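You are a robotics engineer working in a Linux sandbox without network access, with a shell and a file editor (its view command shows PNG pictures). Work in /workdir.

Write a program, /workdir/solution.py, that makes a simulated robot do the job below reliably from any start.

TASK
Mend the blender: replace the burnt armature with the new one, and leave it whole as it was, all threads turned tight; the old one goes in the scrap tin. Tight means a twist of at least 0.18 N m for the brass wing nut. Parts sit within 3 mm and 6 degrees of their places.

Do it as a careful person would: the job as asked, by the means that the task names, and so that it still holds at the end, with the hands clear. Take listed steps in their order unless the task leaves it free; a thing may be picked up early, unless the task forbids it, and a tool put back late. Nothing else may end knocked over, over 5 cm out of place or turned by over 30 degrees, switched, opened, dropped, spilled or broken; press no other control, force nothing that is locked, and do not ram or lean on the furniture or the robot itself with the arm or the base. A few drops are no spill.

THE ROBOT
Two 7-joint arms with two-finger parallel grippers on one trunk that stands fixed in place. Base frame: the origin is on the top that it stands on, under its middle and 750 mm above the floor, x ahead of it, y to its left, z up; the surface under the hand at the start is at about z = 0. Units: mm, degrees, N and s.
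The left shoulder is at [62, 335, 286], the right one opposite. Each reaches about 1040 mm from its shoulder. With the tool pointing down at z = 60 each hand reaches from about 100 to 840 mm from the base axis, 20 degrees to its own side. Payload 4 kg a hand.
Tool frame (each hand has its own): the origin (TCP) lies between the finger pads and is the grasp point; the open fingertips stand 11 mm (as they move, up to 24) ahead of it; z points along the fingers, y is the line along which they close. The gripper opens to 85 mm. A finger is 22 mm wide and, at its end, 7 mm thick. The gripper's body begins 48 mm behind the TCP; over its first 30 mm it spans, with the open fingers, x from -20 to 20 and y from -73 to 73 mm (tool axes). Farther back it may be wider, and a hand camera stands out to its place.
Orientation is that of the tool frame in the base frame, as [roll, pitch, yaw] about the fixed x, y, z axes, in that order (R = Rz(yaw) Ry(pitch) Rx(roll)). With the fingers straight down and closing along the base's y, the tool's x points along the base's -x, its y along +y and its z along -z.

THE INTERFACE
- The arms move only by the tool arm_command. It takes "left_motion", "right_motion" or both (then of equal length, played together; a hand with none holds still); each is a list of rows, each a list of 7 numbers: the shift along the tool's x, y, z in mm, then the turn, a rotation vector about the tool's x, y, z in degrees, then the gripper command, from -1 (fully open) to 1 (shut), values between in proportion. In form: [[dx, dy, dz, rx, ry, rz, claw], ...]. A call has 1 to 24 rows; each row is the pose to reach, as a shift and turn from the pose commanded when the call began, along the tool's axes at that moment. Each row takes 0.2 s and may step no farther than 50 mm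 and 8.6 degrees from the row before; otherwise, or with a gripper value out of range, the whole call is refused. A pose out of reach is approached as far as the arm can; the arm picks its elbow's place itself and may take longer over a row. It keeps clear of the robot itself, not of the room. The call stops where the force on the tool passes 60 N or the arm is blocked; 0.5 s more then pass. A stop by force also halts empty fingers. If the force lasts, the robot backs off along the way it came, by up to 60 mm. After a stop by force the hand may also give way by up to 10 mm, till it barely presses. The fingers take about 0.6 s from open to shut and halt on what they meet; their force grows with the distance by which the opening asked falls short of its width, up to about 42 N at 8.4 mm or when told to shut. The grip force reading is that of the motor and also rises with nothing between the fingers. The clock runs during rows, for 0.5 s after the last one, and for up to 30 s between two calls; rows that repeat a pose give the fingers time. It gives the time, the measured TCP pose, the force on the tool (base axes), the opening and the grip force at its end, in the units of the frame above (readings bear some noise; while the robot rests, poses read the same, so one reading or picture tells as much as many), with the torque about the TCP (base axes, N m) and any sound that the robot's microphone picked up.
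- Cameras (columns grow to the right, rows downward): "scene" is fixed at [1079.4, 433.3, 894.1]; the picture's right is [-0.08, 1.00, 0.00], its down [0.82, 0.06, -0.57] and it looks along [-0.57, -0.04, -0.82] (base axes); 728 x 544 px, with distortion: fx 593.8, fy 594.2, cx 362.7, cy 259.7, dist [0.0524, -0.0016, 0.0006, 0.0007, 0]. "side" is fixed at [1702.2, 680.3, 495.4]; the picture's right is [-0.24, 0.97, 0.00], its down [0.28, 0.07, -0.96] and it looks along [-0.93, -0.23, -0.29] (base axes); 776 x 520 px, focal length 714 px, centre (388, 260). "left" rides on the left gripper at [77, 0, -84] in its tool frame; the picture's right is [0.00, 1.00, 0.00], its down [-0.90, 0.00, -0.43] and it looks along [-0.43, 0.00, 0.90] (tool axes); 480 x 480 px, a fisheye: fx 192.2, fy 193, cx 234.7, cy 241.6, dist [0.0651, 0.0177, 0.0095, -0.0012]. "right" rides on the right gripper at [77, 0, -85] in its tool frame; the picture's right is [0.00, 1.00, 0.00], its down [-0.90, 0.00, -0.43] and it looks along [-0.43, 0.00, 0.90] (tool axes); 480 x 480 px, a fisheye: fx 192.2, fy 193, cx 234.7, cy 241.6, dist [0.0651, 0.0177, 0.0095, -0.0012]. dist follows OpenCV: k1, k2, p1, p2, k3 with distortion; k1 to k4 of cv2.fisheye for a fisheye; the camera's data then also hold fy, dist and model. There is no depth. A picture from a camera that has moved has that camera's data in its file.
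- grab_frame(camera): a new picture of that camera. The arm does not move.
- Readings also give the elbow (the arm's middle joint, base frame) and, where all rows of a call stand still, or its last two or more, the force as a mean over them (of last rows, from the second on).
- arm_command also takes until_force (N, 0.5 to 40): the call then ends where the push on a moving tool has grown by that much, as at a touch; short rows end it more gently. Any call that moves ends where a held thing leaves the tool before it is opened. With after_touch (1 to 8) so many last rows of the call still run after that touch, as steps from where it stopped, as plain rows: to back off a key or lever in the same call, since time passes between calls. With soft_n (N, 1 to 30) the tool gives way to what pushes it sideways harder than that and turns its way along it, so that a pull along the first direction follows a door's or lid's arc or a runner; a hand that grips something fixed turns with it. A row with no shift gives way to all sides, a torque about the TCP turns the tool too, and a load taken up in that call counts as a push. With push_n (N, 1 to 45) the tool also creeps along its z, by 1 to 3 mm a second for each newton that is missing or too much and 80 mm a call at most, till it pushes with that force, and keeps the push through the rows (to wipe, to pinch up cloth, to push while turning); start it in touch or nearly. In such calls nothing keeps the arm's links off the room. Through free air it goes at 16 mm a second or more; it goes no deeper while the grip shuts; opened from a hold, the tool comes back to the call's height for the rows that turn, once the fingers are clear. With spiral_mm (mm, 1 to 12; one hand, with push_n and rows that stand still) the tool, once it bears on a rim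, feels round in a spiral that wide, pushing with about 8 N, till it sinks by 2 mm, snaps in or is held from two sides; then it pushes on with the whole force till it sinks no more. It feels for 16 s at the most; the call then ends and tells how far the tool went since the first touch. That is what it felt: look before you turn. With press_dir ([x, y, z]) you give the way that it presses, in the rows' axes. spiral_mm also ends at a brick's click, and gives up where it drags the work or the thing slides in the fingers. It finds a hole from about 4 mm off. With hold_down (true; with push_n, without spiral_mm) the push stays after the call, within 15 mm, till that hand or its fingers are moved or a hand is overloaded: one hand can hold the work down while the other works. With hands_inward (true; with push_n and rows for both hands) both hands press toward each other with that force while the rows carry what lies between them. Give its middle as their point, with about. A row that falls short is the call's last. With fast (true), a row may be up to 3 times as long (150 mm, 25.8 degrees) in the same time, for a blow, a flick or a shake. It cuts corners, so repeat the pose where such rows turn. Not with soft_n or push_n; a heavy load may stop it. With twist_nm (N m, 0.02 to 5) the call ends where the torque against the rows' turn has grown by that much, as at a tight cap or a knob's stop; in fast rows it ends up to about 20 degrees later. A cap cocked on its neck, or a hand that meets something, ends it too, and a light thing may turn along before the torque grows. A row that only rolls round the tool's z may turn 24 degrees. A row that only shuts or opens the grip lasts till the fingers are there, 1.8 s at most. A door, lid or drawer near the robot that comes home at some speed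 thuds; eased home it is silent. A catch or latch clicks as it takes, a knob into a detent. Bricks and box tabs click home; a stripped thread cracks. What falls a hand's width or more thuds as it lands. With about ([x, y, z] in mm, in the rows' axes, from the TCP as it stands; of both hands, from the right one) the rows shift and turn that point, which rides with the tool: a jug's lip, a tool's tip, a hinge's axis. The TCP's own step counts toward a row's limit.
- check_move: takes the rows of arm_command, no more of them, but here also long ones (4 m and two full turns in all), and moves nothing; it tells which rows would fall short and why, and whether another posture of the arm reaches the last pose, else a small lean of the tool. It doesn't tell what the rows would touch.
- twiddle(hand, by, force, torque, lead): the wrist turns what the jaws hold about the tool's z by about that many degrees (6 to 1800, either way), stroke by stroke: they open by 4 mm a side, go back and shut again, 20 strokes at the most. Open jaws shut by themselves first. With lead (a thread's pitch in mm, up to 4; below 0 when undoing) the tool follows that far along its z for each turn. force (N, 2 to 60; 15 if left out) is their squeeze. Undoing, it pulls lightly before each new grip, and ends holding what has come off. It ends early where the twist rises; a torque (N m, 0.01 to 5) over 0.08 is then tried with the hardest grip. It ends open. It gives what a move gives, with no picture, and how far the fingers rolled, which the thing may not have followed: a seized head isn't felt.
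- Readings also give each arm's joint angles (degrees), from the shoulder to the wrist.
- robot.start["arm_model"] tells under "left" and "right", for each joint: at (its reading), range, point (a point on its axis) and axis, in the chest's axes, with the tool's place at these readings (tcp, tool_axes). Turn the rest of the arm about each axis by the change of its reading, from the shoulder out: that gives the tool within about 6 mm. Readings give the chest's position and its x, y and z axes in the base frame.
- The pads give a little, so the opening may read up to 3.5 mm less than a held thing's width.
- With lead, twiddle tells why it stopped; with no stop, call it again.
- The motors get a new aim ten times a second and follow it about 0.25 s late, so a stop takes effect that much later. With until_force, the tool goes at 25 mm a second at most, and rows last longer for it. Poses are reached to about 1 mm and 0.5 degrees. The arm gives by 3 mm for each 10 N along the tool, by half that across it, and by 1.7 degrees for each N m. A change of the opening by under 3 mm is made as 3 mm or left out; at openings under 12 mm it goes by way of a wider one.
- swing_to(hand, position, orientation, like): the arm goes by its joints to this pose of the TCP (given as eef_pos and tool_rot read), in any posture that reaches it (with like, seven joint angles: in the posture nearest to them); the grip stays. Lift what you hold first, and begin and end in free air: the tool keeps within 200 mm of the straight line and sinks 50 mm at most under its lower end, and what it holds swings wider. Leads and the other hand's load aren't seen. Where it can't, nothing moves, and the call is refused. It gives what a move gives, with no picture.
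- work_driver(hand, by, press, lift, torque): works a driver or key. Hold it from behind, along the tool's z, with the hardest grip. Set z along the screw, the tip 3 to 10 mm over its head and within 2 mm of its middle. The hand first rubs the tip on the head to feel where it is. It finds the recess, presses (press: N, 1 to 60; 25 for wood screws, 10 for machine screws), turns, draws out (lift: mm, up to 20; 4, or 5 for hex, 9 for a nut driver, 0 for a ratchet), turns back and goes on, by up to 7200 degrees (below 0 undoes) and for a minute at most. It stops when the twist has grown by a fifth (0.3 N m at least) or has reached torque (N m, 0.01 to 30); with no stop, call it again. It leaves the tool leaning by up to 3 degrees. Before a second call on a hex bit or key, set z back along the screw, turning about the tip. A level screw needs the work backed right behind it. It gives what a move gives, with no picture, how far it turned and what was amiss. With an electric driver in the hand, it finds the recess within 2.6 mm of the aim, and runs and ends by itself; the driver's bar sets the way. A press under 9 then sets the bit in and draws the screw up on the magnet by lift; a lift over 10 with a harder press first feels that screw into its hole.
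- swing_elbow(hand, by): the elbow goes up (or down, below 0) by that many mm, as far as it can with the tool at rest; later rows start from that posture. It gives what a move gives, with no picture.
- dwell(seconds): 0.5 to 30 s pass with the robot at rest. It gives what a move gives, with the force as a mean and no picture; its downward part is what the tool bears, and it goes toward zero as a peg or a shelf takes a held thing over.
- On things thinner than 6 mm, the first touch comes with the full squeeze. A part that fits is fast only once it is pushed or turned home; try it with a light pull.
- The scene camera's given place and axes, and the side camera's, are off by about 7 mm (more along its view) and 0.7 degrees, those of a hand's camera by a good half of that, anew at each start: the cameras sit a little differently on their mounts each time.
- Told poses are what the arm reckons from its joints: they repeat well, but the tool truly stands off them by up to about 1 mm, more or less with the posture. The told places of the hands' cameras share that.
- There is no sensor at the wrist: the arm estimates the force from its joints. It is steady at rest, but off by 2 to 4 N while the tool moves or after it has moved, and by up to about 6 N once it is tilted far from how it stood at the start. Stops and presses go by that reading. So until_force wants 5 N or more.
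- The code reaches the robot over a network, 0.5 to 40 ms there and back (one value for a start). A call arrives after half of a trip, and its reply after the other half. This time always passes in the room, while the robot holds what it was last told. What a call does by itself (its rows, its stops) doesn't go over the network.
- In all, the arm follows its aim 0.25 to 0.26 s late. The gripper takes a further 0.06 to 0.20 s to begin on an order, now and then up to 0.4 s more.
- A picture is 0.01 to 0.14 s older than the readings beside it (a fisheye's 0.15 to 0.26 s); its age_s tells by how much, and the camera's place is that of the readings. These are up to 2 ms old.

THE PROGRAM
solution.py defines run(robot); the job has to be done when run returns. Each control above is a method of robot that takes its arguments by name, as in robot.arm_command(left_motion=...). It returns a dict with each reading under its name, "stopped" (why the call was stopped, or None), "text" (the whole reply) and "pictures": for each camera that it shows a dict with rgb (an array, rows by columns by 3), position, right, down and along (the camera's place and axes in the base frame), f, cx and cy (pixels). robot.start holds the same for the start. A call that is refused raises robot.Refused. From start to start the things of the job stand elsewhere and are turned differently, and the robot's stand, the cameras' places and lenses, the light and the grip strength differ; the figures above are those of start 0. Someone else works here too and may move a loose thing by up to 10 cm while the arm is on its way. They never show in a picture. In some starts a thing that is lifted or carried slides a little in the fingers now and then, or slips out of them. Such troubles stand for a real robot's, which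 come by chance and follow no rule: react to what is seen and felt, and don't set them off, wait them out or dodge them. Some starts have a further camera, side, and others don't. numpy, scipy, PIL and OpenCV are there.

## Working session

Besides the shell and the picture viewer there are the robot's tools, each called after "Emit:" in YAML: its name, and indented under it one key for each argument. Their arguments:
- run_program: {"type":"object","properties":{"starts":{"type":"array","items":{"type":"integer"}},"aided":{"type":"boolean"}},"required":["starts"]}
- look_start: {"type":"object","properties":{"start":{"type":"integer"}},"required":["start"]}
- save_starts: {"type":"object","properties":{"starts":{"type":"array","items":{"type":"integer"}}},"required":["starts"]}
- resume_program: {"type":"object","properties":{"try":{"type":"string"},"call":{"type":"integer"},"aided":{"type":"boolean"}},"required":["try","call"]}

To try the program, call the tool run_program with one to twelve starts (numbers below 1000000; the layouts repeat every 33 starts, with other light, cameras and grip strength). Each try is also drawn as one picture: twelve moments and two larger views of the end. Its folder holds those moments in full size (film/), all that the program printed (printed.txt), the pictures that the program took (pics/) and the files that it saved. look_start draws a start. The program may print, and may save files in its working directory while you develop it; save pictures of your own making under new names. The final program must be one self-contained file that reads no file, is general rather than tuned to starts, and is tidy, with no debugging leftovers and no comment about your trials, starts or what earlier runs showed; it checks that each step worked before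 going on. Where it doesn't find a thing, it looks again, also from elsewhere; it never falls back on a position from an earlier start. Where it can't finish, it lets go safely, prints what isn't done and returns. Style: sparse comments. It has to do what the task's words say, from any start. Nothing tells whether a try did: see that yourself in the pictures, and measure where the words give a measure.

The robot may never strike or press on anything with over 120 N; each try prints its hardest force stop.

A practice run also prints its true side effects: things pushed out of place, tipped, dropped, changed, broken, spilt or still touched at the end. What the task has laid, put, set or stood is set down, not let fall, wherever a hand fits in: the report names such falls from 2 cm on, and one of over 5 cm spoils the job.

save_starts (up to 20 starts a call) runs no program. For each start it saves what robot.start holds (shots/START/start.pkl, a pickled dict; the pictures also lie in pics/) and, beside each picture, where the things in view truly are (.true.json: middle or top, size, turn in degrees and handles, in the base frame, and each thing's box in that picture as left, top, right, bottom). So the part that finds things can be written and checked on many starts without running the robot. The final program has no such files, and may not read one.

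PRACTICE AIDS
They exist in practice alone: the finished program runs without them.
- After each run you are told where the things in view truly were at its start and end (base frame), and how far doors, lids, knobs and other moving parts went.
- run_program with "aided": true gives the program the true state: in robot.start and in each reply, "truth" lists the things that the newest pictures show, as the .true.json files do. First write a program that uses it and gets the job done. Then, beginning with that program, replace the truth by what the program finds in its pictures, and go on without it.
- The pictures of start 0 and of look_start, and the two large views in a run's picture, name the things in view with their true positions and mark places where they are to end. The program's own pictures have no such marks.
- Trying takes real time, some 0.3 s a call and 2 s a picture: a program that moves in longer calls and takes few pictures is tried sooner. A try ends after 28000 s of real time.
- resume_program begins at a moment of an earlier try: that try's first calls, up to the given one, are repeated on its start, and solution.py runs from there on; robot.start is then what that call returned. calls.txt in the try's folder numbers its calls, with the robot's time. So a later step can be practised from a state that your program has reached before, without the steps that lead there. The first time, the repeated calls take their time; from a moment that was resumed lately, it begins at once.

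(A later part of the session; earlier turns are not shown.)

Emit:
run_program:
  starts: [0,1,2,3,4,5,6,7,29,30,31,32]
  aided: true

```text
start 0: the program ran to its end; ended at 695 s after 417 calls; force stops 0; side effects: mixer slinger on the floor; picture: runs/019_start0/film.png
truly, at the start (base frame, mm): new armature middle [430.0, 277.0, 78.0], turned 80.0 degrees; cream cooling fan middle [595.0, 494.0, 106.0], turned 45.0 degrees; top bracket middle [595.0, 494.0, 108.0], turned 45.0 degrees; red water slinger middle [595.0, 494.0, 138.0], turned 45.0 degrees; black jar coupler middle [595.0, 494.0, 155.0], turned 45.0 degrees; brass wing nut middle [571.0, 470.0, 132.0], turned 45.0 degrees; brass wing nut middle [619.0, 518.0, 132.0], turned 45.0 degrees; burnt armature middle [595.0, 494.0, 90.0], turned 45.0 degrees; mixer tray top [771.0, 657.0, 4.0], turned 45.0 degrees; blender leaflet middle [331.0, 659.0, 133.0], turned 37.0 degrees; blender motor frame middle [595.0, 494.0, 69.0], turned 45.0 degrees; wooden armature block middle [430.0, 277.0, 12.0], turned 80.0 degrees
truly, at the end (base frame, mm): new armature middle [443.0, 538.0, 20.0], turned -18.0 degrees; cream cooling fan middle [393.0, 339.0, 12.0], turned -120.0 degrees; top bracket middle [452.0, 587.0, 11.0], turned -116.0 degrees; red water slinger middle [153.0, -355.0, -737.0], turned -156.0 degrees; black jar coupler middle [729.0, 582.0, 16.0], turned 81.0 degrees; brass wing nut middle [718.0, 381.0, 8.0], turned 148.0 degrees; brass wing nut middle [717.0, 433.0, 8.0], turned -162.0 degrees; burnt armature middle [619.0, 407.0, 20.0], turned 138.0 degrees; mixer tray top [771.0, 657.0, 4.0], turned 45.0 degrees; blender leaflet middle [330.0, 660.0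, 133.0], turned 37.0 degrees; blender motor frame middle [595.0, 494.0, 69.0], turned 45.0 degrees; wooden armature block middle [429.0, 277.0, 12.0], turned 80.0 degrees; scrap tin middle [771.0, 657.0, 40.0], turned 45.0 degrees
The blender is mended.

start 1: the program ran to its end; ended at 674 s after 403 calls; force stops 0; side effects: none; picture: runs/019_start1/film.png
truly, at the start (base frame, mm): new armature middle [322.0, 375.0, 78.0], turned 33.0 degrees; cream cooling fan middle [595.0, 494.0, 106.0], turned 45.0 degrees; top bracket middle [595.0, 494.0, 108.0], turned 45.0 degrees; red water slinger middle [595.0, 494.0, 138.0], turned 45.0 degrees; black jar coupler middle [595.0, 494.0, 155.0], turned 45.0 degrees; brass wing nut middle [571.0, 470.0, 132.0], turned 45.0 degrees; brass wing nut middle [619.0, 518.0, 132.0], turned 45.0 degrees; burnt armature middle [595.0, 494.0, 90.0], turned 45.0 degrees; mixer tray top [771.0, 657.0, 4.0], turned 45.0 degrees; blender leaflet middle [417.0, 726.0, 133.0], turned 42.0 degrees
truly, at the end (base frame, mm): new armature middle [531.0, 645.0, 20.0], turned -175.0 degrees; cream cooling fan middle [433.0, 462.0, 10.0], turned 94.0 degrees; top bracket middle [538.0, 364.0, 11.0], turned -27.0 degrees; red water slinger middle [508.0, 443.0, 13.0], turned -43.0 degrees; black jar coupler middle [621.0, 422.0, 16.0], turned -105.0 degrees; brass wing nut middle [534.0, 682.0, 8.0], turned -90.0 degrees; brass wing nut middle [586.0, 737.0, 6.0], turned -120.0 degrees; burnt armature middle [621.0, 677.0, 20.0], turned 78.0 degrees; mixer tray top [771.0, 657.0, 4.0], turned 45.0 degrees; blender leaflet middle [413.0, 732.0, 133.0], turned 42.0 degrees; blender motor frame middle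 [595.0, 494.0, 69.0], turned 45.0 degrees; scrap tin middle [771.0, 657.0, 40.0], turned 45.0 degrees; wooden armature block middle [322.0, 375.0, 12.0], turned 33.0 degrees; brown bottle fuse middle [860.0, 774.0, 25.0], turned 45.0 degrees
The blender is mended.

start 2: the program ran to its end; ended at 95 s after 70 calls; force stops 0; side effects: none; picture: runs/019_start2/film.png
truly, at the start (base frame, mm): new armature middle [550.0, 286.0, 78.0], turned 78.0 degrees; cream cooling fan middle [595.0, 494.0, 106.0], turned 45.0 degrees; top bracket middle [595.0, 494.0, 108.0], turned 45.0 degrees; red water slinger middle [595.0, 494.0, 138.0], turned 45.0 degrees; black jar coupler middle [595.0, 494.0, 155.0], turned 45.0 degrees; brass wing nut middle [571.0, 470.0, 132.0], turned 45.0 degrees; brass wing nut middle [619.0, 518.0, 132.0], turned 45.0 degrees; burnt armature middle [595.0, 494.0, 90.0], turned 45.0 degrees; mixer tray top [771.0, 657.0, 4.0], turned 45.0 degrees; blender motor frame middle [595.0, 494.0, 69.0], turned 45.0 degrees; wooden armature block middle [550.0, 286.0, 12.0], turned 78.0 degrees; blender leaflet middle [440.0, 801.0, 133.0], turned 58.0 degrees
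truly, at the end (base frame, mm): new armature middle [550.0, 286.0, 78.0], turned 78.0 degrees; cream cooling fan middle [595.0, 494.0, 106.0], turned 45.0 degrees; top bracket middle [595.0, 494.0, 108.0], turned 45.0 degrees; red water slinger middle [595.0, 494.0, 138.0], turned 45.0 degrees; black jar coupler middle [596.0, 495.0, 166.0], turned 44.0 degrees; brass wing nut middle [571.0, 470.0, 132.0], turned 45.0 degrees; brass wing nut middle [619.0, 518.0, 132.0], turned 45.0 degrees; burnt armature middle [594.0, 494.0, 90.0], turned 45.0 degrees; mixer tray top [771.0, 657.0, 4.0], turned 45.0 degrees; blender motor frame middle [595.0, 494.0, 69.0], turned 45.0 degrees; wooden armature block middle [550.0, 286.0, 12.0], turned 78.0 degrees; scrap tin middle [771.0, 657.0, 40.0], turned 45.0 degrees; blender leaflet middle [440.0, 801.0, 133.0], turned 58.0 degrees
Stopped: the jar coupler does not come off. Not done: take off the jar coupler; take off the water slinger; take off the first wing nut; take off the second wing nut; take off the top bracket; take off the cooling fan; put the burnt armature in the tin; new.

start 3: the program ran to its end; ended at 514 s after 301 calls; force stops 0; side effects: none; picture: runs/019_start3/film.png
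truly, at the start (base frame, mm): new armature middle [417.0, 331.0, 78.0], turned 9.0 degrees; cream cooling fan middle [595.0, 494.0, 106.0], turned 45.0 degrees; top bracket middle [595.0, 494.0, 108.0], turned 45.0 degrees; red water slinger middle [595.0, 494.0, 138.0], turned 45.0 degrees; black jar coupler middle [595.0, 494.0, 155.0], turned 45.0 degrees; brass wing nut middle [571.0, 470.0, 132.0], turned 45.0 degrees; brass wing nut middle [619.0, 518.0, 132.0], turned 45.0 degrees; burnt armature middle [595.0, 494.0, 90.0], turned 45.0 degrees; mixer tray top [771.0, 657.0, 4.0], turned 45.0 degrees; blender leaflet middle [426.0, 771.0, 133.0], turned 44.0 degrees; blender motor frame middle [595.0, 494.0, 69.0], turned 45.0 degrees; wooden armature block middle [417.0, 331.0, 12.0], turned 9.0 degrees
truly, at the end (base frame, mm): 
The blender is mended.

start 4: the program ran to its end; ended at 698 s after 418 calls; force stops 0; side effects: none; picture: runs/019_start4/film.png
truly, at the start (base frame, mm): new armature middle [455.0, 280.0, 78.0], turned 85.0 degrees; cream cooling fan middle [595.0, 494.0, 106.0], turned 45.0 degrees; top bracket middle [595.0, 494.0, 108.0], turned 45.0 degrees; red water slinger middle [595.0, 494.0, 138.0], turned 45.0 degrees; black jar coupler middle [595.0, 494.0, 155.0], turned 45.0 degrees; brass wing nut middle [571.0, 470.0, 132.0], turned 45.0 degrees; brass wing nut middle [619.0, 518.0, 132.0], turned 45.0 degrees; burnt armature middle [595.0, 494.0, 90.0], turned 45.0 degrees; mixer tray top [771.0, 657.0, 4.0], turned 45.0 degrees; wooden armature block middle [455.0, 280.0, 12.0], turned 85.0 degrees
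truly, at the end (base frame, mm): new armature middle [693.0, 362.0, 20.0], turned 0.0 degrees; cream cooling fan middle [470.0, 332.0, 12.0], turned 108.0 degrees; top bracket middle [355.0, 525.0, 11.0], turned -47.0 degrees; red water slinger middle [630.0, 417.0, 5.0], turned 121.0 degrees; black jar coupler middle [407.0, 387.0, 16.0], turned 175.0 degrees; brass wing nut middle [583.0, 336.0, 6.0], turned -130.0 degrees; brass wing nut middle [514.0, 433.0, 7.0], turned -66.0 degrees; burnt armature middle [496.0, 479.0, 48.0], turned -36.0 degrees; mixer tray top [771.0, 657.0, 4.0], turned 45.0 degrees; blender motor frame middle [595.0, 494.0, 69.0], turned 45.0 degrees; wooden armature block middle [454.0, 279.0, 12.0], turned 84.0 degrees; scrap tin middle [771.0, 657.0, 40.0], turned 45.0 degrees
The blender is mended.

start 5: the program ran to its end; ended at 659 s after 393 calls; force stops 0; side effects: mixer coupler on the floor; mixer burnt was dropped, not set down; picture: runs/019_start5/film.png
truly, at the start (base frame, mm): new armature middle [370.0, 333.0, 78.0], turned 63.0 degrees; cream cooling fan middle [595.0, 494.0, 106.0], turned 45.0 degrees; top bracket middle [595.0, 494.0, 108.0], turned 45.0 degrees; red water slinger middle [595.0, 494.0, 138.0], turned 45.0 degrees; black jar coupler middle [595.0, 494.0, 155.0], turned 45.0 degrees; brass wing nut middle [571.0, 470.0, 132.0], turned 45.0 degrees; brass wing nut middle [619.0, 518.0, 132.0], turned 45.0 degrees; burnt armature middle [595.0, 494.0, 90.0], turned 45.0 degrees; mixer tray top [771.0, 657.0, 4.0], turned 45.0 degrees; blender leaflet middle [434.0, 728.0, 133.0], turned 46.0 degrees; blender motor frame middle [595.0, 494.0, 69.0], turned 45.0 degrees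; wooden armature block middle [370.0, 333.0, 12.0], turned 63.0 degrees
truly, at the end (base frame, mm): new armature middle [514.0, 223.0, 20.0], turned -23.0 degrees; cream cooling fan middle [503.0, 404.0, 10.0], turned -54.0 degrees; top bracket middle [500.0, 585.0, 11.0], turned 120.0 degrees; red water slinger middle [630.0, 441.0, 10.0], turned -16.0 degrees; black jar coupler middle [1335.0, 179.0, -734.0], turned 31.0 degrees; brass wing nut middle [650.0, 642.0, 6.0], turned -57.0 degrees; brass wing nut middle [590.0, 717.0, 6.0], turned 172.0 degrees; burnt armature middle [368.0, 372.0, 20.0], turned -47.0 degrees; mixer tray top [771.0, 657.0, 4.0], turned 45.0 degrees; wooden armature block middle [370.0, 332.0, 12.0], turned 64.0 degrees; blender motor frame middle [595.0, 494.0, 69.0], turned 45.0 degrees
The blender is mended.

start 6: the program ran to its end; ended at 99 s after 72 calls; force stops 0; side effects: none; picture: runs/019_start6/film.png
truly, at the start (base frame, mm): new armature middle [464.0, 343.0, 78.0], turned 74.0 degrees; cream cooling fan middle [595.0, 494.0, 106.0], turned 45.0 degrees; top bracket middle [595.0, 494.0, 108.0], turned 45.0 degrees; red water slinger middle [595.0, 494.0, 138.0], turned 45.0 degrees; black jar coupler middle [595.0, 494.0, 155.0], turned 45.0 degrees; brass wing nut middle [571.0, 470.0, 132.0], turned 45.0 degrees; brass wing nut middle [619.0, 518.0, 132.0], turned 45.0 degrees; burnt armature middle [595.0, 494.0, 90.0], turned 45.0 degrees; mixer tray top [771.0, 657.0, 4.0], turned 45.0 degrees; blender leaflet middle [368.0, 605.0, 133.0], turned 59.0 degrees; blender motor frame middle [595.0, 494.0, 69.0], turned 45.0 degrees; wooden armature block middle [464.0, 343.0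, 12.0], turned 74.0 degrees
truly, at the end (base frame, mm): new armature middle [464.0, 343.0, 78.0], turned 74.0 degrees; cream cooling fan middle [595.0, 494.0, 106.0], turned 45.0 degrees; top bracket middle [595.0, 494.0, 108.0], turned 45.0 degrees; red water slinger middle [595.0, 494.0, 138.0], turned 46.0 degrees; black jar coupler middle [415.0, 463.0, 16.0], turned -100.0 degrees; brass wing nut middle [571.0, 470.0, 132.0], turned 45.0 degrees; brass wing nut middle [619.0, 518.0, 132.0], turned 45.0 degrees; burnt armature middle [595.0, 494.0, 90.0], turned 45.0 degrees; mixer tray top [771.0, 657.0, 4.0], turned 45.0 degrees; blender motor frame middle [595.0, 494.0, 69.0], turned 45.0 degrees; blender leaflet middle [368.0, 605.0, 133.0], turned 59.0 degrees; wooden armature block middle [464.0, 343.0, 12.0], turned 74.0 degrees; scrap tin middle [771.0, 657.0, 40.0], turned 45.0 degrees
Stopped: the jar coupler does not come off. Not done: take off the jar coupler; take off the water slinger; take off the first wing nut; take off the second wing nut; take off the top bracket; take off the cooling fan; put the burnt armature in the tin; new.

start 7: the program ran to its end; ended at 655 s after 394 calls; force stops 0; side effects: mixer coupler on the floor; picture: runs/019_start7/film.png
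truly, at the start (base frame, mm): new armature middle [428.0, 310.0, 78.0], turned 58.0 degrees; cream cooling fan middle [595.0, 494.0, 106.0], turned 45.0 degrees; top bracket middle [595.0, 494.0, 108.0], turned 45.0 degrees; red water slinger middle [595.0, 494.0, 138.0], turned 45.0 degrees; black jar coupler middle [595.0, 494.0, 155.0], turned 45.0 degrees; brass wing nut middle [571.0, 470.0, 132.0], turned 45.0 degrees; brass wing nut middle [619.0, 518.0, 132.0], turned 45.0 degrees; burnt armature middle [595.0, 494.0, 90.0], turned 45.0 degrees; mixer tray top [771.0, 657.0, 4.0], turned 45.0 degrees; blender leaflet middle [437.0, 699.0, 133.0], turned 49.0 degrees; blender motor frame middle [595.0, 494.0, 69.0], turned 45.0 degrees; wooden armature block middle [428.0, 310.0, 12.0], turned 58.0 degrees
truly, at the end (base frame, mm): new armature middle [694.0, 567.0, 20.0], turned 9.0 degrees; cream cooling fan middle [448.0, 464.0, 10.0], turned 61.0 degrees; top bracket middle [604.0, 324.0, 11.0], turned -4.0 degrees; red water slinger middle [755.0, 467.0, 5.0], turned 43.0 degrees; black jar coupler middle [595.0, -356.0, -738.0], turned -15.0 degrees; brass wing nut middle [500.0, 382.0, 6.0], turned 14.0 degrees; brass wing nut middle [668.0, 477.0, 10.0], turned 139.0 degrees; burnt armature middle [309.0, 333.0, 20.0], turned -27.0 degrees; mixer tray top [771.0, 657.0, 4.0], turned 45.0 degrees; blender motor frame middle [595.0, 494.0, 69.0], turned 45.0 degrees; scrap tin middle [771.0, 657.0, 40.0], turned 45.0 degrees; blender leaflet middle [437.0, 699.0, 133.0], turned 49.0 degrees; brown bottle fuse middle [860.0, 774.0, 25.0], turned 45.0 degrees; green bottle fuse middle [902.0, 731.0, 25.0], turned 45.0 degrees; grey bottle fuse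 middle [945.0, 689.0, 25.0], turned 45.0 degrees; wooden armature block middle [428.0, 310.0, 12.0], turned 58.0 degrees
The blender is mended.

start 29: the program ran to its end; ended at 550 s after 323 calls; force stops 0; side effects: mixer bridge on the floor; mixer armature on the floor; picture: runs/019_start29/film.png
truly, at the start (base frame, mm): new armature middle [448.0, 354.0, 78.0], turned 32.0 degrees; cream cooling fan middle [595.0, 494.0, 106.0], turned 45.0 degrees; top bracket middle [595.0, 494.0, 108.0], turned 45.0 degrees; red water slinger middle [595.0, 494.0, 138.0], turned 45.0 degrees; black jar coupler middle [595.0, 494.0, 155.0], turned 45.0 degrees; brass wing nut middle [571.0, 470.0, 132.0], turned 45.0 degrees; brass wing nut middle [619.0, 518.0, 132.0], turned 45.0 degrees; burnt armature middle [595.0, 494.0, 90.0], turned 45.0 degrees; mixer tray top [771.0, 657.0, 4.0], turned 45.0 degrees; blender leaflet middle [449.0, 667.0, 133.0], turned 50.0 degrees; wooden armature block middle [448.0, 354.0, 12.0], turned 32.0 degrees; blender motor frame middle [595.0, 494.0, 69.0], turned 45.0 degrees
truly, at the end (base frame, mm): 
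The blender is mended.

start 30: the program ran to its end; ended at 750 s after 433 calls; force stops 0; side effects: mixer nut on the floor; mixer slinger on the floor; mixer frame was pushed out of place; mixer burnt was dropped, not set down; picture: runs/019_start30/film.png
truly, at the start (base frame, mm): new armature middle [437.0, 368.0, 78.0], turned 72.0 degrees; cream cooling fan middle [595.0, 494.0, 106.0], turned 45.0 degrees; top bracket middle [595.0, 494.0, 108.0], turned 45.0 degrees; red water slinger middle [595.0, 494.0, 138.0], turned 45.0 degrees; black jar coupler middle [595.0, 494.0, 155.0], turned 45.0 degrees; brass wing nut middle [571.0, 470.0, 132.0], turned 45.0 degrees; brass wing nut middle [619.0, 518.0, 132.0], turned 45.0 degrees; burnt armature middle [595.0, 494.0, 90.0], turned 45.0 degrees; mixer tray top [771.0, 657.0, 4.0], turned 45.0 degrees; blender leaflet middle [443.0, 661.0, 133.0], turned 51.0 degrees; blender motor frame middle [595.0, 494.0, 69.0], turned 45.0 degrees; wooden armature block middle [437.0, 368.0, 12.0], turned 72.0 degrees
truly, at the end (base frame, mm): new armature middle [515.0, 420.0, 20.0], turned 7.0 degrees; cream cooling fan middle [455.0, 417.0, 12.0], turned 145.0 degrees; top bracket middle [645.0, 381.0, 11.0], turned -105.0 degrees; red water slinger middle [110.0, -82.0, -745.0], turned 67.0 degrees; black jar coupler middle [740.0, 453.0, 12.0], turned 19.0 degrees; brass wing nut middle [244.0, -542.0, -744.0], turned 26.0 degrees; brass wing nut middle [670.0, 499.0, 23.0], turned -97.0 degrees; burnt armature middle [523.0, 209.0, 20.0], turned 29.0 degrees; wooden armature block middle [437.0, 368.0, 12.0], turned 72.0 degrees; blender motor frame middle [652.0, 516.0,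 69.0], turned 176.0 degrees; blender leaflet middle [443.0, 661.0, 133.0], turned 51.0 degrees
The blender is mended.

start 31: the program ran to its end; ended at 105 s after 71 calls; force stops 0; side effects: none; picture: runs/019_start31/film.png
truly, at the start (base frame, mm): new armature middle [449.0, 346.0, 78.0], turned 29.0 degrees; cream cooling fan middle [595.0, 494.0, 106.0], turned 45.0 degrees; top bracket middle [595.0, 494.0, 108.0], turned 45.0 degrees; red water slinger middle [595.0, 494.0, 138.0], turned 45.0 degrees; black jar coupler middle [595.0, 494.0, 155.0], turned 45.0 degrees; brass wing nut middle [571.0, 470.0, 132.0], turned 45.0 degrees; brass wing nut middle [619.0, 518.0, 132.0], turned 45.0 degrees; burnt armature middle [595.0, 494.0, 90.0], turned 45.0 degrees; mixer tray top [771.0, 657.0, 4.0], turned 45.0 degrees; blender motor frame middle [595.0, 494.0, 69.0], turned 45.0 degrees; wooden armature block middle [449.0, 346.0, 12.0], turned 29.0 degrees; blender leaflet middle [509.0, 720.0, 133.0], turned 42.0 degrees
truly, at the end (base frame, mm): new armature middle [449.0, 346.0, 78.0], turned 29.0 degrees; cream cooling fan middle [594.0, 494.0, 106.0], turned 45.0 degrees; top bracket middle [595.0, 494.0, 108.0], turned 45.0 degrees; red water slinger middle [595.0, 494.0, 138.0], turned 45.0 degrees; black jar coupler middle [594.0, 494.0, 164.0], turned 45.0 degrees; brass wing nut middle [571.0, 470.0, 132.0], turned 45.0 degrees; brass wing nut middle [619.0, 518.0, 132.0], turned 45.0 degrees; burnt armature middle [594.0, 494.0, 90.0], turned 45.0 degrees; mixer tray top [771.0, 657.0, 4.0], turned 45.0 degrees; blender motor frame middle [595.0, 494.0, 69.0], turned 45.0 degrees; blender leaflet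 middle [509.0, 720.0, 133.0], turned 42.0 degrees; wooden armature block middle [449.0, 346.0, 12.0], turned 29.0 degrees; scrap tin middle [771.0, 657.0, 40.0], turned 45.0 degrees
Stopped: the jar coupler does not come off. Not done: take off the jar coupler; take off the water slinger; take off the first wing nut; take off the second wing nut; take off the top bracket; take off the cooling fan; put the burnt armature in the tin; new.

start 32: the program ran to its end; ended at 645 s after 375 calls; force stops 0; side effects: mixer coupler on the floor; mixer armature on the floor; picture: runs/019_start32/film.png
truly, at the start (base frame, mm): new armature middle [489.0, 340.0, 78.0], turned 77.0 degrees; cream cooling fan middle [595.0, 494.0, 106.0], turned 45.0 degrees; top bracket middle [595.0, 494.0, 108.0], turned 45.0 degrees; red water slinger middle [595.0, 494.0, 138.0], turned 45.0 degrees; black jar coupler middle [595.0, 494.0, 155.0], turned 45.0 degrees; brass wing nut middle [571.0, 470.0, 132.0], turned 45.0 degrees; brass wing nut middle [619.0, 518.0, 132.0], turned 45.0 degrees; burnt armature middle [595.0, 494.0, 90.0], turned 45.0 degrees; mixer tray top [771.0, 657.0, 4.0], turned 45.0 degrees; blender leaflet middle [408.0, 699.0, 133.0], turned 54.0 degrees; blender motor frame middle [595.0, 494.0, 69.0], turned 45.0 degrees; wooden armature block middle [489.0, 340.0, 12.0], turned 77.0 degrees
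truly, at the end (base frame, mm): new armature middle [403.0, 453.0, -730.0], turned 47.0 degrees; cream cooling fan middle [599.0, 757.0, 10.0], turned -161.0 degrees; top bracket middle [365.0, 390.0, 24.0], turned 48.0 degrees; red water slinger middle [662.0, 459.0, 5.0], turned -92.0 degrees; black jar coupler middle [334.0, -109.0, -734.0], turned -28.0 degrees; brass wing nut middle [691.0, 444.0, 6.0], turned 176.0 degrees; brass wing nut middle [650.0, 497.0, 16.0], turned -98.0 degrees; burnt armature middle [651.0, 598.0, 20.0], turned 91.0 degrees; mixer tray top [771.0, 657.0, 4.0], turned 45.0 degrees; blender motor frame middle [595.0, 494.0, 69.0], turned 45.0 degrees; wooden armature block middle [489.0, 340.0, 12.0], turned 77.0 degrees
The blender is mended.
```

```bash
cd /workdir && wc -l dev/main.py && sed -n 1,420p dev/main.py
```

```text
1091 dev/main.py
"""Replaces the burnt armature of a blender motor, with the left arm and its hand camera."""

from collections import namedtuple
from contextlib import suppress

import cv2
import numpy as np
from scipy import ndimage
from scipy.optimize import least_squares
from scipy.spatial.transform import Rotation

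UP = np.array([0.0, 0.0, 1.0])
UPRIGHT = np.zeros(3)
SHOULDER = np.array([60.0, 330.0, 286.0])
HAND_LENGTH = 309.5
WRIST_REACH = 712
PRESSING_REACH = 24.3
SURVEY_Z = 340
HOVER_Z = 200
CARRY_Z = 172
CELL = 5
SLIDE = 17  # a part may hang this much lower in the fingers than it was gripped
PITCH = 1.0
THREAD = 6.0
WING_LEAD = 22.5  # the fingers then lie on flats of the nut's hub and against its wings
TIGHT_NM = 0.55  # well over the 0.18 N m asked, as the wrist's estimate is rough


class Stuck(Exception):
    """A step can't be done."""


class Slipped(Exception):
    """The held part has left the fingers."""


# Geometry

def turn(yaw):
    return Rotation.from_euler('z', yaw, degrees=True).as_matrix()


def heading(yaw):
    return turn(yaw)[:, 0]


def bearing(vector):
    return np.degrees(np.arctan2(vector[1], vector[0]))


def nearest(angle, to, period):
    return angle + period * round((to - angle) / period)


def apart(a, b):
    return np.linalg.norm((a - b)[..., :2], axis=-1)


def at_height(point, z):
    return np.array([point[0], point[1], z], float)


def leaning(toward, by):
    return np.cross(UP, heading(toward)) * by


def tool_axes(yaw, lean=UPRIGHT):
    return Rotation.from_rotvec(lean, degrees=True).as_matrix() @ turn(yaw) @ np.diag([-1.0, 1.0, -1.0])


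def fingertip(opening):
    return np.sqrt(55 ** 2 - (opening / 2 - 7) ** 2) - 31


def in_reach(tcp, axes):
    return np.linalg.norm(tcp - HAND_LENGTH * axes[:, 2] - SHOULDER) < WRIST_REACH


def grid(centre, cells, step):
    ticks = np.arange(-cells, cells + 1) * step
    return centre + np.stack([*np.meshgrid(ticks, ticks), np.zeros((len(ticks), len(ticks)))], -1)


def box(xs, ys, zs):
    return np.array([[x, y, z] for x in xs for y in ys for z in zs], float)


def slab(x, y, low, high):
    return box((-x, x), (-y, y), (low, high))


def drum(radius, low, high, x=0):
    return np.array([at_height(radius * heading(a), z) + [x, 0, 0] for a in range(0, 360, 15) for z in (low, high)])


def underside(opening):
    """Points on the fingers, the gripper's body and its cameras, in the tool frame."""
    y, z = opening / 2, fingertip(opening)
    half = np.r_[box((-11, 0, 11), (y, y + 7), (z,)),
                 box((-13, 0, 13), (y + 16,), (z - 15,)),
                 box((-18, 0, 18), (y + 28,), (z - 38,)),
                 box((-20, 0, 20), (y / 2 + 48,), (-30,)),
                 box((-20, 0, 20), np.linspace(0, 73, 6), (-48,)),
                 box((-45, 45, 62, 79, 96), (0, 16), (-72,)),
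                 box((-45, 45, 65, 85, 105), (0, 25, 50), (-135,))]
    return np.r_[half, half * [1, -1, 1]]


# Colours, from log ratios that are zero on the bench's wood: red R/G, yellow G/B, bright G

def ramp(x, none, full):
    return np.clip((x - none) / (full - none), 0, 1).astype('f4')


def wood(red, yellow, bright):
    return ramp(np.hypot(red, yellow), 0.2, 0.1)


def paper(red, yellow, bright):
    return ramp(red + yellow, -0.15, -0.3) * ramp(bright, 0, 0.1)


def blue(red, yellow, bright):
    return ramp(2 * red + yellow, -0.75, -1.0)


def bluish(red, yellow, bright):
    return ramp(red + yellow, -0.25, -0.7)


def grey(red, yellow, bright):
    return ramp(red + yellow, -0.1, -0.3) * (1 - blue(red, yellow, bright))


def dull(red, yellow, bright):
    return grey(red, yellow, bright) * ramp(bright, 0.3, 0.1)


def light_grey(red, yellow, bright):
    return grey(red, yellow, bright) * ramp(bright, -1, -0.4)


def black(red, yellow, bright):
    return ramp(red + yellow + bright, -0.6, -1.2) * ramp(red + yellow, -0.05, -0.2)


def pale(red, yellow, bright):
    return ramp(2 * red + yellow + bright, -1.6, 0)


def glint(red, yellow, bright):
    return ramp(red, -0.03, -0.09) * ramp(yellow, -0.28, -0.15) * ramp(bright, 0.15, 0.3)


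def brass(red, yellow, bright):
    return np.minimum(ramp(yellow, 0.05, 0.3) * ramp(red, 0.35, 0.2) + glint(red, yellow, bright), 1)


def brass_on_steel(red, yellow, bright):
    return np.minimum(ramp(yellow, -0.15, 0.35) * ramp(red, 0.35, 0.2) + glint(red, yellow, bright), 1)


def scarlet(red, yellow, bright):
    return ramp(red, 0.2, 0.7) * ramp(yellow, 0.25, 0.05)


def copper(red, yellow, bright):
    return ramp(red + yellow, 0.2, 0.6) * ramp(yellow, -0.05, 0.1)


# The things: a look is a colour and convex pieces, drawn in order, with a margin that lacks the colour

SOLID, HOLE, EITHER = 1, 2, 3
Look = namedtuple('Look', 'colour margin symmetry pieces')
WING_NUT = [(drum(6.6, 0, 8), SOLID)] + [(box((5 * s, 13.7 * s), (-1.6, 1.6), (5, 13.2)), SOLID) for s in (-1, 1)]
PLATE = Look(bluish, 12, 180, [(slab(75, 55, 0, 8), SOLID), (slab(46, 35, 8, 84), EITHER),
                               (slab(48, 13, 84, 138), EITHER), (drum(17, 130, 165), EITHER)])
BOLT = Look(pale, 3.5, 0, [(drum(4.8, 8, 10), SOLID)])
FITTED_NUT = Look(brass_on_steel, 3.5, 180, WING_NUT + [(drum(2.8, 8, 13), HOLE)])
TIN = Look(dull, 8, 90, [(slab(40, 40, 0, 80), EITHER), (slab(40, 40, 60, 80), SOLID)])
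BOLTS = box((-64, 64), (-44, 44), (0,))
STUD_X = 34
STATOR_TOP, STUD_TOP, SHAFT_TOP = 84, 137, 158
TIN_FLOOR = 4

# seat: height of the part's foot on the motor; grip: height of the TCP over that foot
Kind = namedtuple('Kind', 'seat grip width opening radius height look')
COUPLER = Kind(143, 26.5, 32.8, 48, 17, 24, Look(black, 4, 0, [(drum(15.8, 0, 19.2), SOLID)]))
SLINGER = Kind(132.7, 25.5, 27.2, 42, 14, 10, Look(scarlet, 4, 0, [(drum(14, 0, 9.5), SOLID), (drum(5, 10, 10), EITHER)]))
NUT = Kind(124, 26.5, 12.9, 22, 14, 15, Look(brass, 4, 180, WING_NUT + [(drum(3, 8, 8), EITHER)]))
BRACKET = Kind(84, 56, 26, 42, 45, 49, Look(light_grey, 3.5, 180, [
    (slab(43, 13, 39, 40), SOLID), (drum(3.3, 40, 40, STUD_X), HOLE), (drum(3.3, 40, 40, -STUD_X), HOLE),
    (drum(12, 40, 49), EITHER), (drum(12, 49, 49), SOLID), (drum(4.3, 49, 49), HOLE)]))
FAN = Kind(96, 34, 16.8, 34, 24, 19, Look(light_grey, 4, 0, [(drum(23.5, 0, 2), SOLID), (drum(8.5, 0, 19), EITHER)]))
ARMATURE = Kind(22, 123, 8, 30, 21, 136, Look(copper, 4, 0, [
    (drum(21, 20, 56), EITHER), (drum(17.5, 62, 68), SOLID), (drum(13, 74, 74), EITHER),
    (drum(6, 75, 76), HOLE), (drum(4, 76, 136), EITHER)]))
BLOCK_FLOOR = 10

Sighting = namedtuple('Sighting', 'score place yaw')


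class Part:
    def __init__(self, name, kind, offset=0):
        self.name, self.kind, self.offset = name, kind, offset
        self.place = None
        self.yaw = 0.0


class View:
    """A picture with its camera; mount corrects the camera's given place and axes."""

    def __init__(self, picture, mount=(0,) * 6):
        self.picture, self.mount = picture, np.array(mount, float)
        light = np.log(picture['rgb'].astype('f4') + 6)
        some = cv2.resize(light, None, fx=0.25, fy=0.25, interpolation=cv2.INTER_AREA).reshape(-1, 3)
        some = some[some.mean(1) >= np.percentile(some.mean(1), 35)]
        warmth = some[:, 0] - some[:, 2]
        cut = np.percentile(warmth, [10, 95]).mean()
        for _ in range(5):
            cut = (np.median(warmth[warmth >= cut]) + np.median(warmth[warmth <= cut])) / 2
        bench = some[warmth >= cut]
        self.light = light - np.median(bench - bench[:, 1:2], 0) - np.median(bench[:, 1])
        self.clear = np.ones(light.shape[:2], 'f4')
        if picture.get('model') == 'fisheye':
            rows, columns = np.indices(self.clear.shape)
            self.clear[np.hypot(columns - picture['cx'], rows - picture['cy']) > len(light) / 2 - 10] = 0

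    def camera(self, mount=None):
        mount = self.mount if mount is None else mount
        axes = np.c_[self.picture['right'], self.picture['down'], self.picture['along']]
        tilt = Rotation.from_rotvec(mount[3:], degrees=True).as_matrix()
        return self.picture['position'] + axes @ mount[:3], axes @ tilt

    def pixels(self, points, mount=None):
        picture = self.picture
        eye, axes = self.camera(mount)
        rays = (points - eye) @ axes
        radius = np.hypot(rays[..., 0], rays[..., 1]) + 1e-9
        angle = np.arctan2(radius, rays[..., 2])
        bend = list(picture.get('dist', ()))
        if picture.get('model') != 'fisheye':
            angle, bend = np.tan(np.minimum(angle, 0.9)), bend[:2]
        scale = angle * np.polyval(bend[::-1] + [1], angle ** 2) / radius
        focal = [picture['f'], picture.get('fy', picture['f'])]
        return rays[..., :2] * scale[..., None] * focal + [picture['cx'], picture['cy']]

    def hide(self, points):
        cv2.fillConvexPoly(self.clear, cv2.convexHull(np.int32(self.pixels(points) * 16)), 0, shift=4)

    def sample(self, colour, points):
        """How much each point has of the colour, and whether it is in clear sight."""
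        pixels = self.pixels(points).astype('f4')
        r, g, b = cv2.split(cv2.remap(self.light, pixels, None, cv2.INTER_CUBIC))
        return colour(r - g, g - b, g), cv2.remap(self.clear, pixels, None, cv2.INTER_LINEAR)

    def match(self, look, place, yaws, reach, step):
        """Where within reach of the place, and at which of the yaws, the outline fits best."""
        eye = self.camera()[0]
        solids = [piece for piece, role in look.pieces if role == SOLID]
        middle = place + UP * np.mean([piece[:, 2].mean() for piece in solids])

        def cast(piece, yaw):
            rays = place + piece @ turn(yaw).T - eye
            return (eye + rays * (middle[2] - eye[2]) / rays[:, 2:] - middle)[:, :2] / step

        half = int(max(np.abs(cast(piece, yaw)).max() for piece in solids for yaw in yaws) + look.margin / step + 4)
        slack = round(reach / step)
        amount, clear = self.sample(look.colour, grid(middle, half + slack, step))
        scores = []
        for yaw in yaws:
            roles = np.zeros((2 * half + 1,) * 2, 'u1')
            for piece, role in look.pieces:
                cv2.fillConvexPoly(roles, cv2.convexHull(np.int32((cast(piece, yaw) + half) * 16 + 0.5)), role, shift=4)
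            inside = roles == SOLID
            gap = cv2.distanceTransform(np.uint8(~inside), cv2.DIST_L2, 5) * step
            score = -1
            for zone, wanted in ((inside, amount), (~inside & (gap <= look.margin) & (roles != EITHER), 1 - amount)):
                weight = cv2.GaussianBlur(np.float32(zone / max(zone.sum(), 1)), (0, 0), 0.4 / step)
                in_sight = np.maximum(cv2.matchTemplate(clear, weight, cv2.TM_CCORR), 0.4)
                score = score + cv2.matchTemplate(wanted * clear, weight, cv2.TM_CCORR) / in_sight
            scores.append(score)
        k, row, column = np.unravel_index(np.argmax(scores), np.shape(scores))
        return Sighting(float(scores[k][row, column]), place + np.array([column - slack, row - slack, 0]) * step, yaws[k])

    def locate(self, look, place, reach, step):
        rough = self.match(look, place, range(0, look.symmetry or 1, 10), reach, 3 * step)
        yaws = rough.yaw + (np.arange(-8, 8.1, min(2 * step, 2)) if look.symmetry else np.zeros(1))
        return self.match(look, rough.place, yaws, 8 * step, step)

    def search(self, look, centre, reach, step):
        """Likely places over a wide area, best first."""
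        tiles = grid(centre, round(reach / 60), 60).reshape(-1, 3)
        rough = [self.match(look, tile, range(0, look.symmetry or 1, 15), 32, 2 * step) for tile in tiles]
        found = [self.locate(look, one.place, 12, step) for one in rough if one.score > 0.15]
        distinct = []
        for one in sorted(found, key=lambda one: -one.score):
            if one.score > 0.25 and all(apart(one.place, other.place) > 20 for other in distinct):
                distinct.append(one)
        return distinct


def motor_candidates(view):
    """Blue patches within reach that have wood all round them."""
    cells = grid(at_height(SHOULDER, 8), 170, CELL)
    radius = apart(grid(UPRIGHT, 24, CELL), UPRIGHT)
    merit = np.float32(apart(cells, SHOULDER) < WRIST_REACH)
    for colour, ring in ((blue, (radius > 30) & (radius < 85)), (wood, (radius > 95) & (radius < 120))):
        merit *= cv2.filter2D(np.prod(view.sample(colour, cells), 0), -1, ring / ring.sum())
    found = []
    for _ in range(3):
        spot = cells.reshape(-1, 3)[merit.argmax()]
        one = view.locate(PLATE, at_height(spot, 0), 60, 1.5)
        found.append(one._replace(score=one.score * np.sqrt(max(merit.max(), 0))))
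        merit[apart(cells, spot) < 120] = 0
    return found


def hidden(eye, point, height, x, y):
    crossing = point + (eye - point) * (height - point[2]) / (eye[2] - point[2])
    return abs(crossing[0]) < x and abs(crossing[1]) < y


def motor_marks(view, motor, reach, nuts=()):
    """The plate's bolts and the fitted nuts, each as (view, point on the motor, pixel)."""
    eye = (view.camera()[0] - motor.place) @ turn(motor.yaw)
    marks = []
    for point in BOLTS:
        if not hidden(eye, point + 9 * UP, 84, 49, 40):
            one = view.match(BOLT, motor.place + turn(motor.yaw) @ point, [0], reach, 0.2)
            if one.score > 0.1:
                marks.append((view, point + 9 * UP, view.pixels(one.place + 9 * UP)))
    for nut in nuts:
        point = np.array([nut.offset, 0, NUT.seat])
        if eye[2] < 320 and not hidden(eye, point + 5 * UP, 160, 26, 26):
            one = view.locate(FITTED_NUT, motor.place + turn(motor.yaw) @ point, reach, 0.25)
            if one.score > 0.25:
                marks.append((view, point + 8 * UP, view.pixels(one.place + 8 * UP)))
    return marks


def adjust(marks, motor, mount, trust):
    """Fits the motor's pose and the camera's mount to the marks; the score is the misfit in pixels."""
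    def misfit(x):
        errors = [view.pixels(at_height(x, 0) + turn(x[2]) @ point, x[3:]) - pixel for view, point, pixel in marks]
        return np.concatenate(errors + [(x[3:] - mount) * np.repeat([0.05, 0.4], 3) * trust])

    fit = least_squares(misfit, np.r_[motor.place[:2], motor.yaw, mount], loss='soft_l1', f_scale=0.5)
    spread = np.median(np.abs(fit.fun[:-6])) if len(marks) >= 5 else np.inf
    return Sighting(spread, at_height(fit.x, 0), fit.x[2]), fit.x[3:]


class Bench:
    """A map round the motor: where the wood is bare and how high the leaflet may stand."""

    def __init__(self, centre, views):
        self.cells = grid(centre, 110, CELL)
        wooden, white = (np.max([np.prod(view.sample(colour, self.cells), 0) for view in views], 0) > 0.5
                         for colour in (wood, paper))
        patches = ndimage.label(ndimage.binary_opening(wooden, iterations=3))[0]
        self.bare = patches == 1 + np.bincount(patches.ravel(), minlength=2)[1:].argmax()
        self.top = ndimage.binary_closing(self.bare, iterations=14)
        sheet = ndimage.binary_dilation(ndimage.binary_opening(white, iterations=6), iterations=20, mask=~self.bare)
        self.ground = np.minimum(4 * CELL * ndimage.distance_transform_edt(sheet), 270)

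    def read(self, layer, points):
        index = np.clip(np.int32(np.round((points - self.cells[0, 0]) / CELL)), 0, len(layer) - 1)
        return layer[index[..., 1], index[..., 0]]

    def heights(self, solids):
        heights = self.ground.copy()
        for points in solids:
            footprint = np.zeros(heights.shape, 'u1')
            outline = np.int32((points - self.cells[0, 0])[:, :2] / CELL * 16)
            cv2.fillConvexPoly(footprint, cv2.convexHull(outline), 1, shift=4)
            heights = np.maximum(heights, footprint * float(points[:, 2].max()))
        return heights

    def admits(self, heights, tcp, axes, opening):
        points = tcp + underside(opening) @ axes.T
        below = self.read(heights, points)
        return bool(np.all((below < 1) | (points[:, 2] > below + 3)))


def widened(heights, by):
    return ndimage.maximum_filter(heights, footprint=apart(grid(UPRIGHT, by // CELL, CELL), UPRIGHT) <= by + 1)


Aim = namedtuple('Aim', 'at yaw lean opening')


class Arm:
    """The left arm, led by poses in the base frame; the yaw runs on unwrapped, like the wrist."""

    def __init__(self, robot):
        self.robot, self.reply = robot, robot.start
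        self.commanded_axes = self.axes
        self.aim = Aim(self.position, self.read('tool_rot')[2] + 180, UPRIGHT, 85)
        self.first_middle = self.aim.yaw + self.read('joint angles')[6]
        self.load = None
        self.adrift = True

    def read(self, name):
        return np.array(self.reply['left_' + name], float)

    @property
    def position(self):
        return self.read('eef_pos')

    @property
    def axes(self):
        return Rotation.from_euler('xyz', self.read('tool_rot'), degrees=True).as_matrix()

    def middle(self, place):
        """The yaw at which the wrist is in the middle of its range over that place."""
        return nearest(bearing(SHOULDER - place), self.first_middle, 360)

    @staticmethod
    def leg(start, step=25, spin=8, hold=0, **changes):
        end = start._replace(**changes)
```

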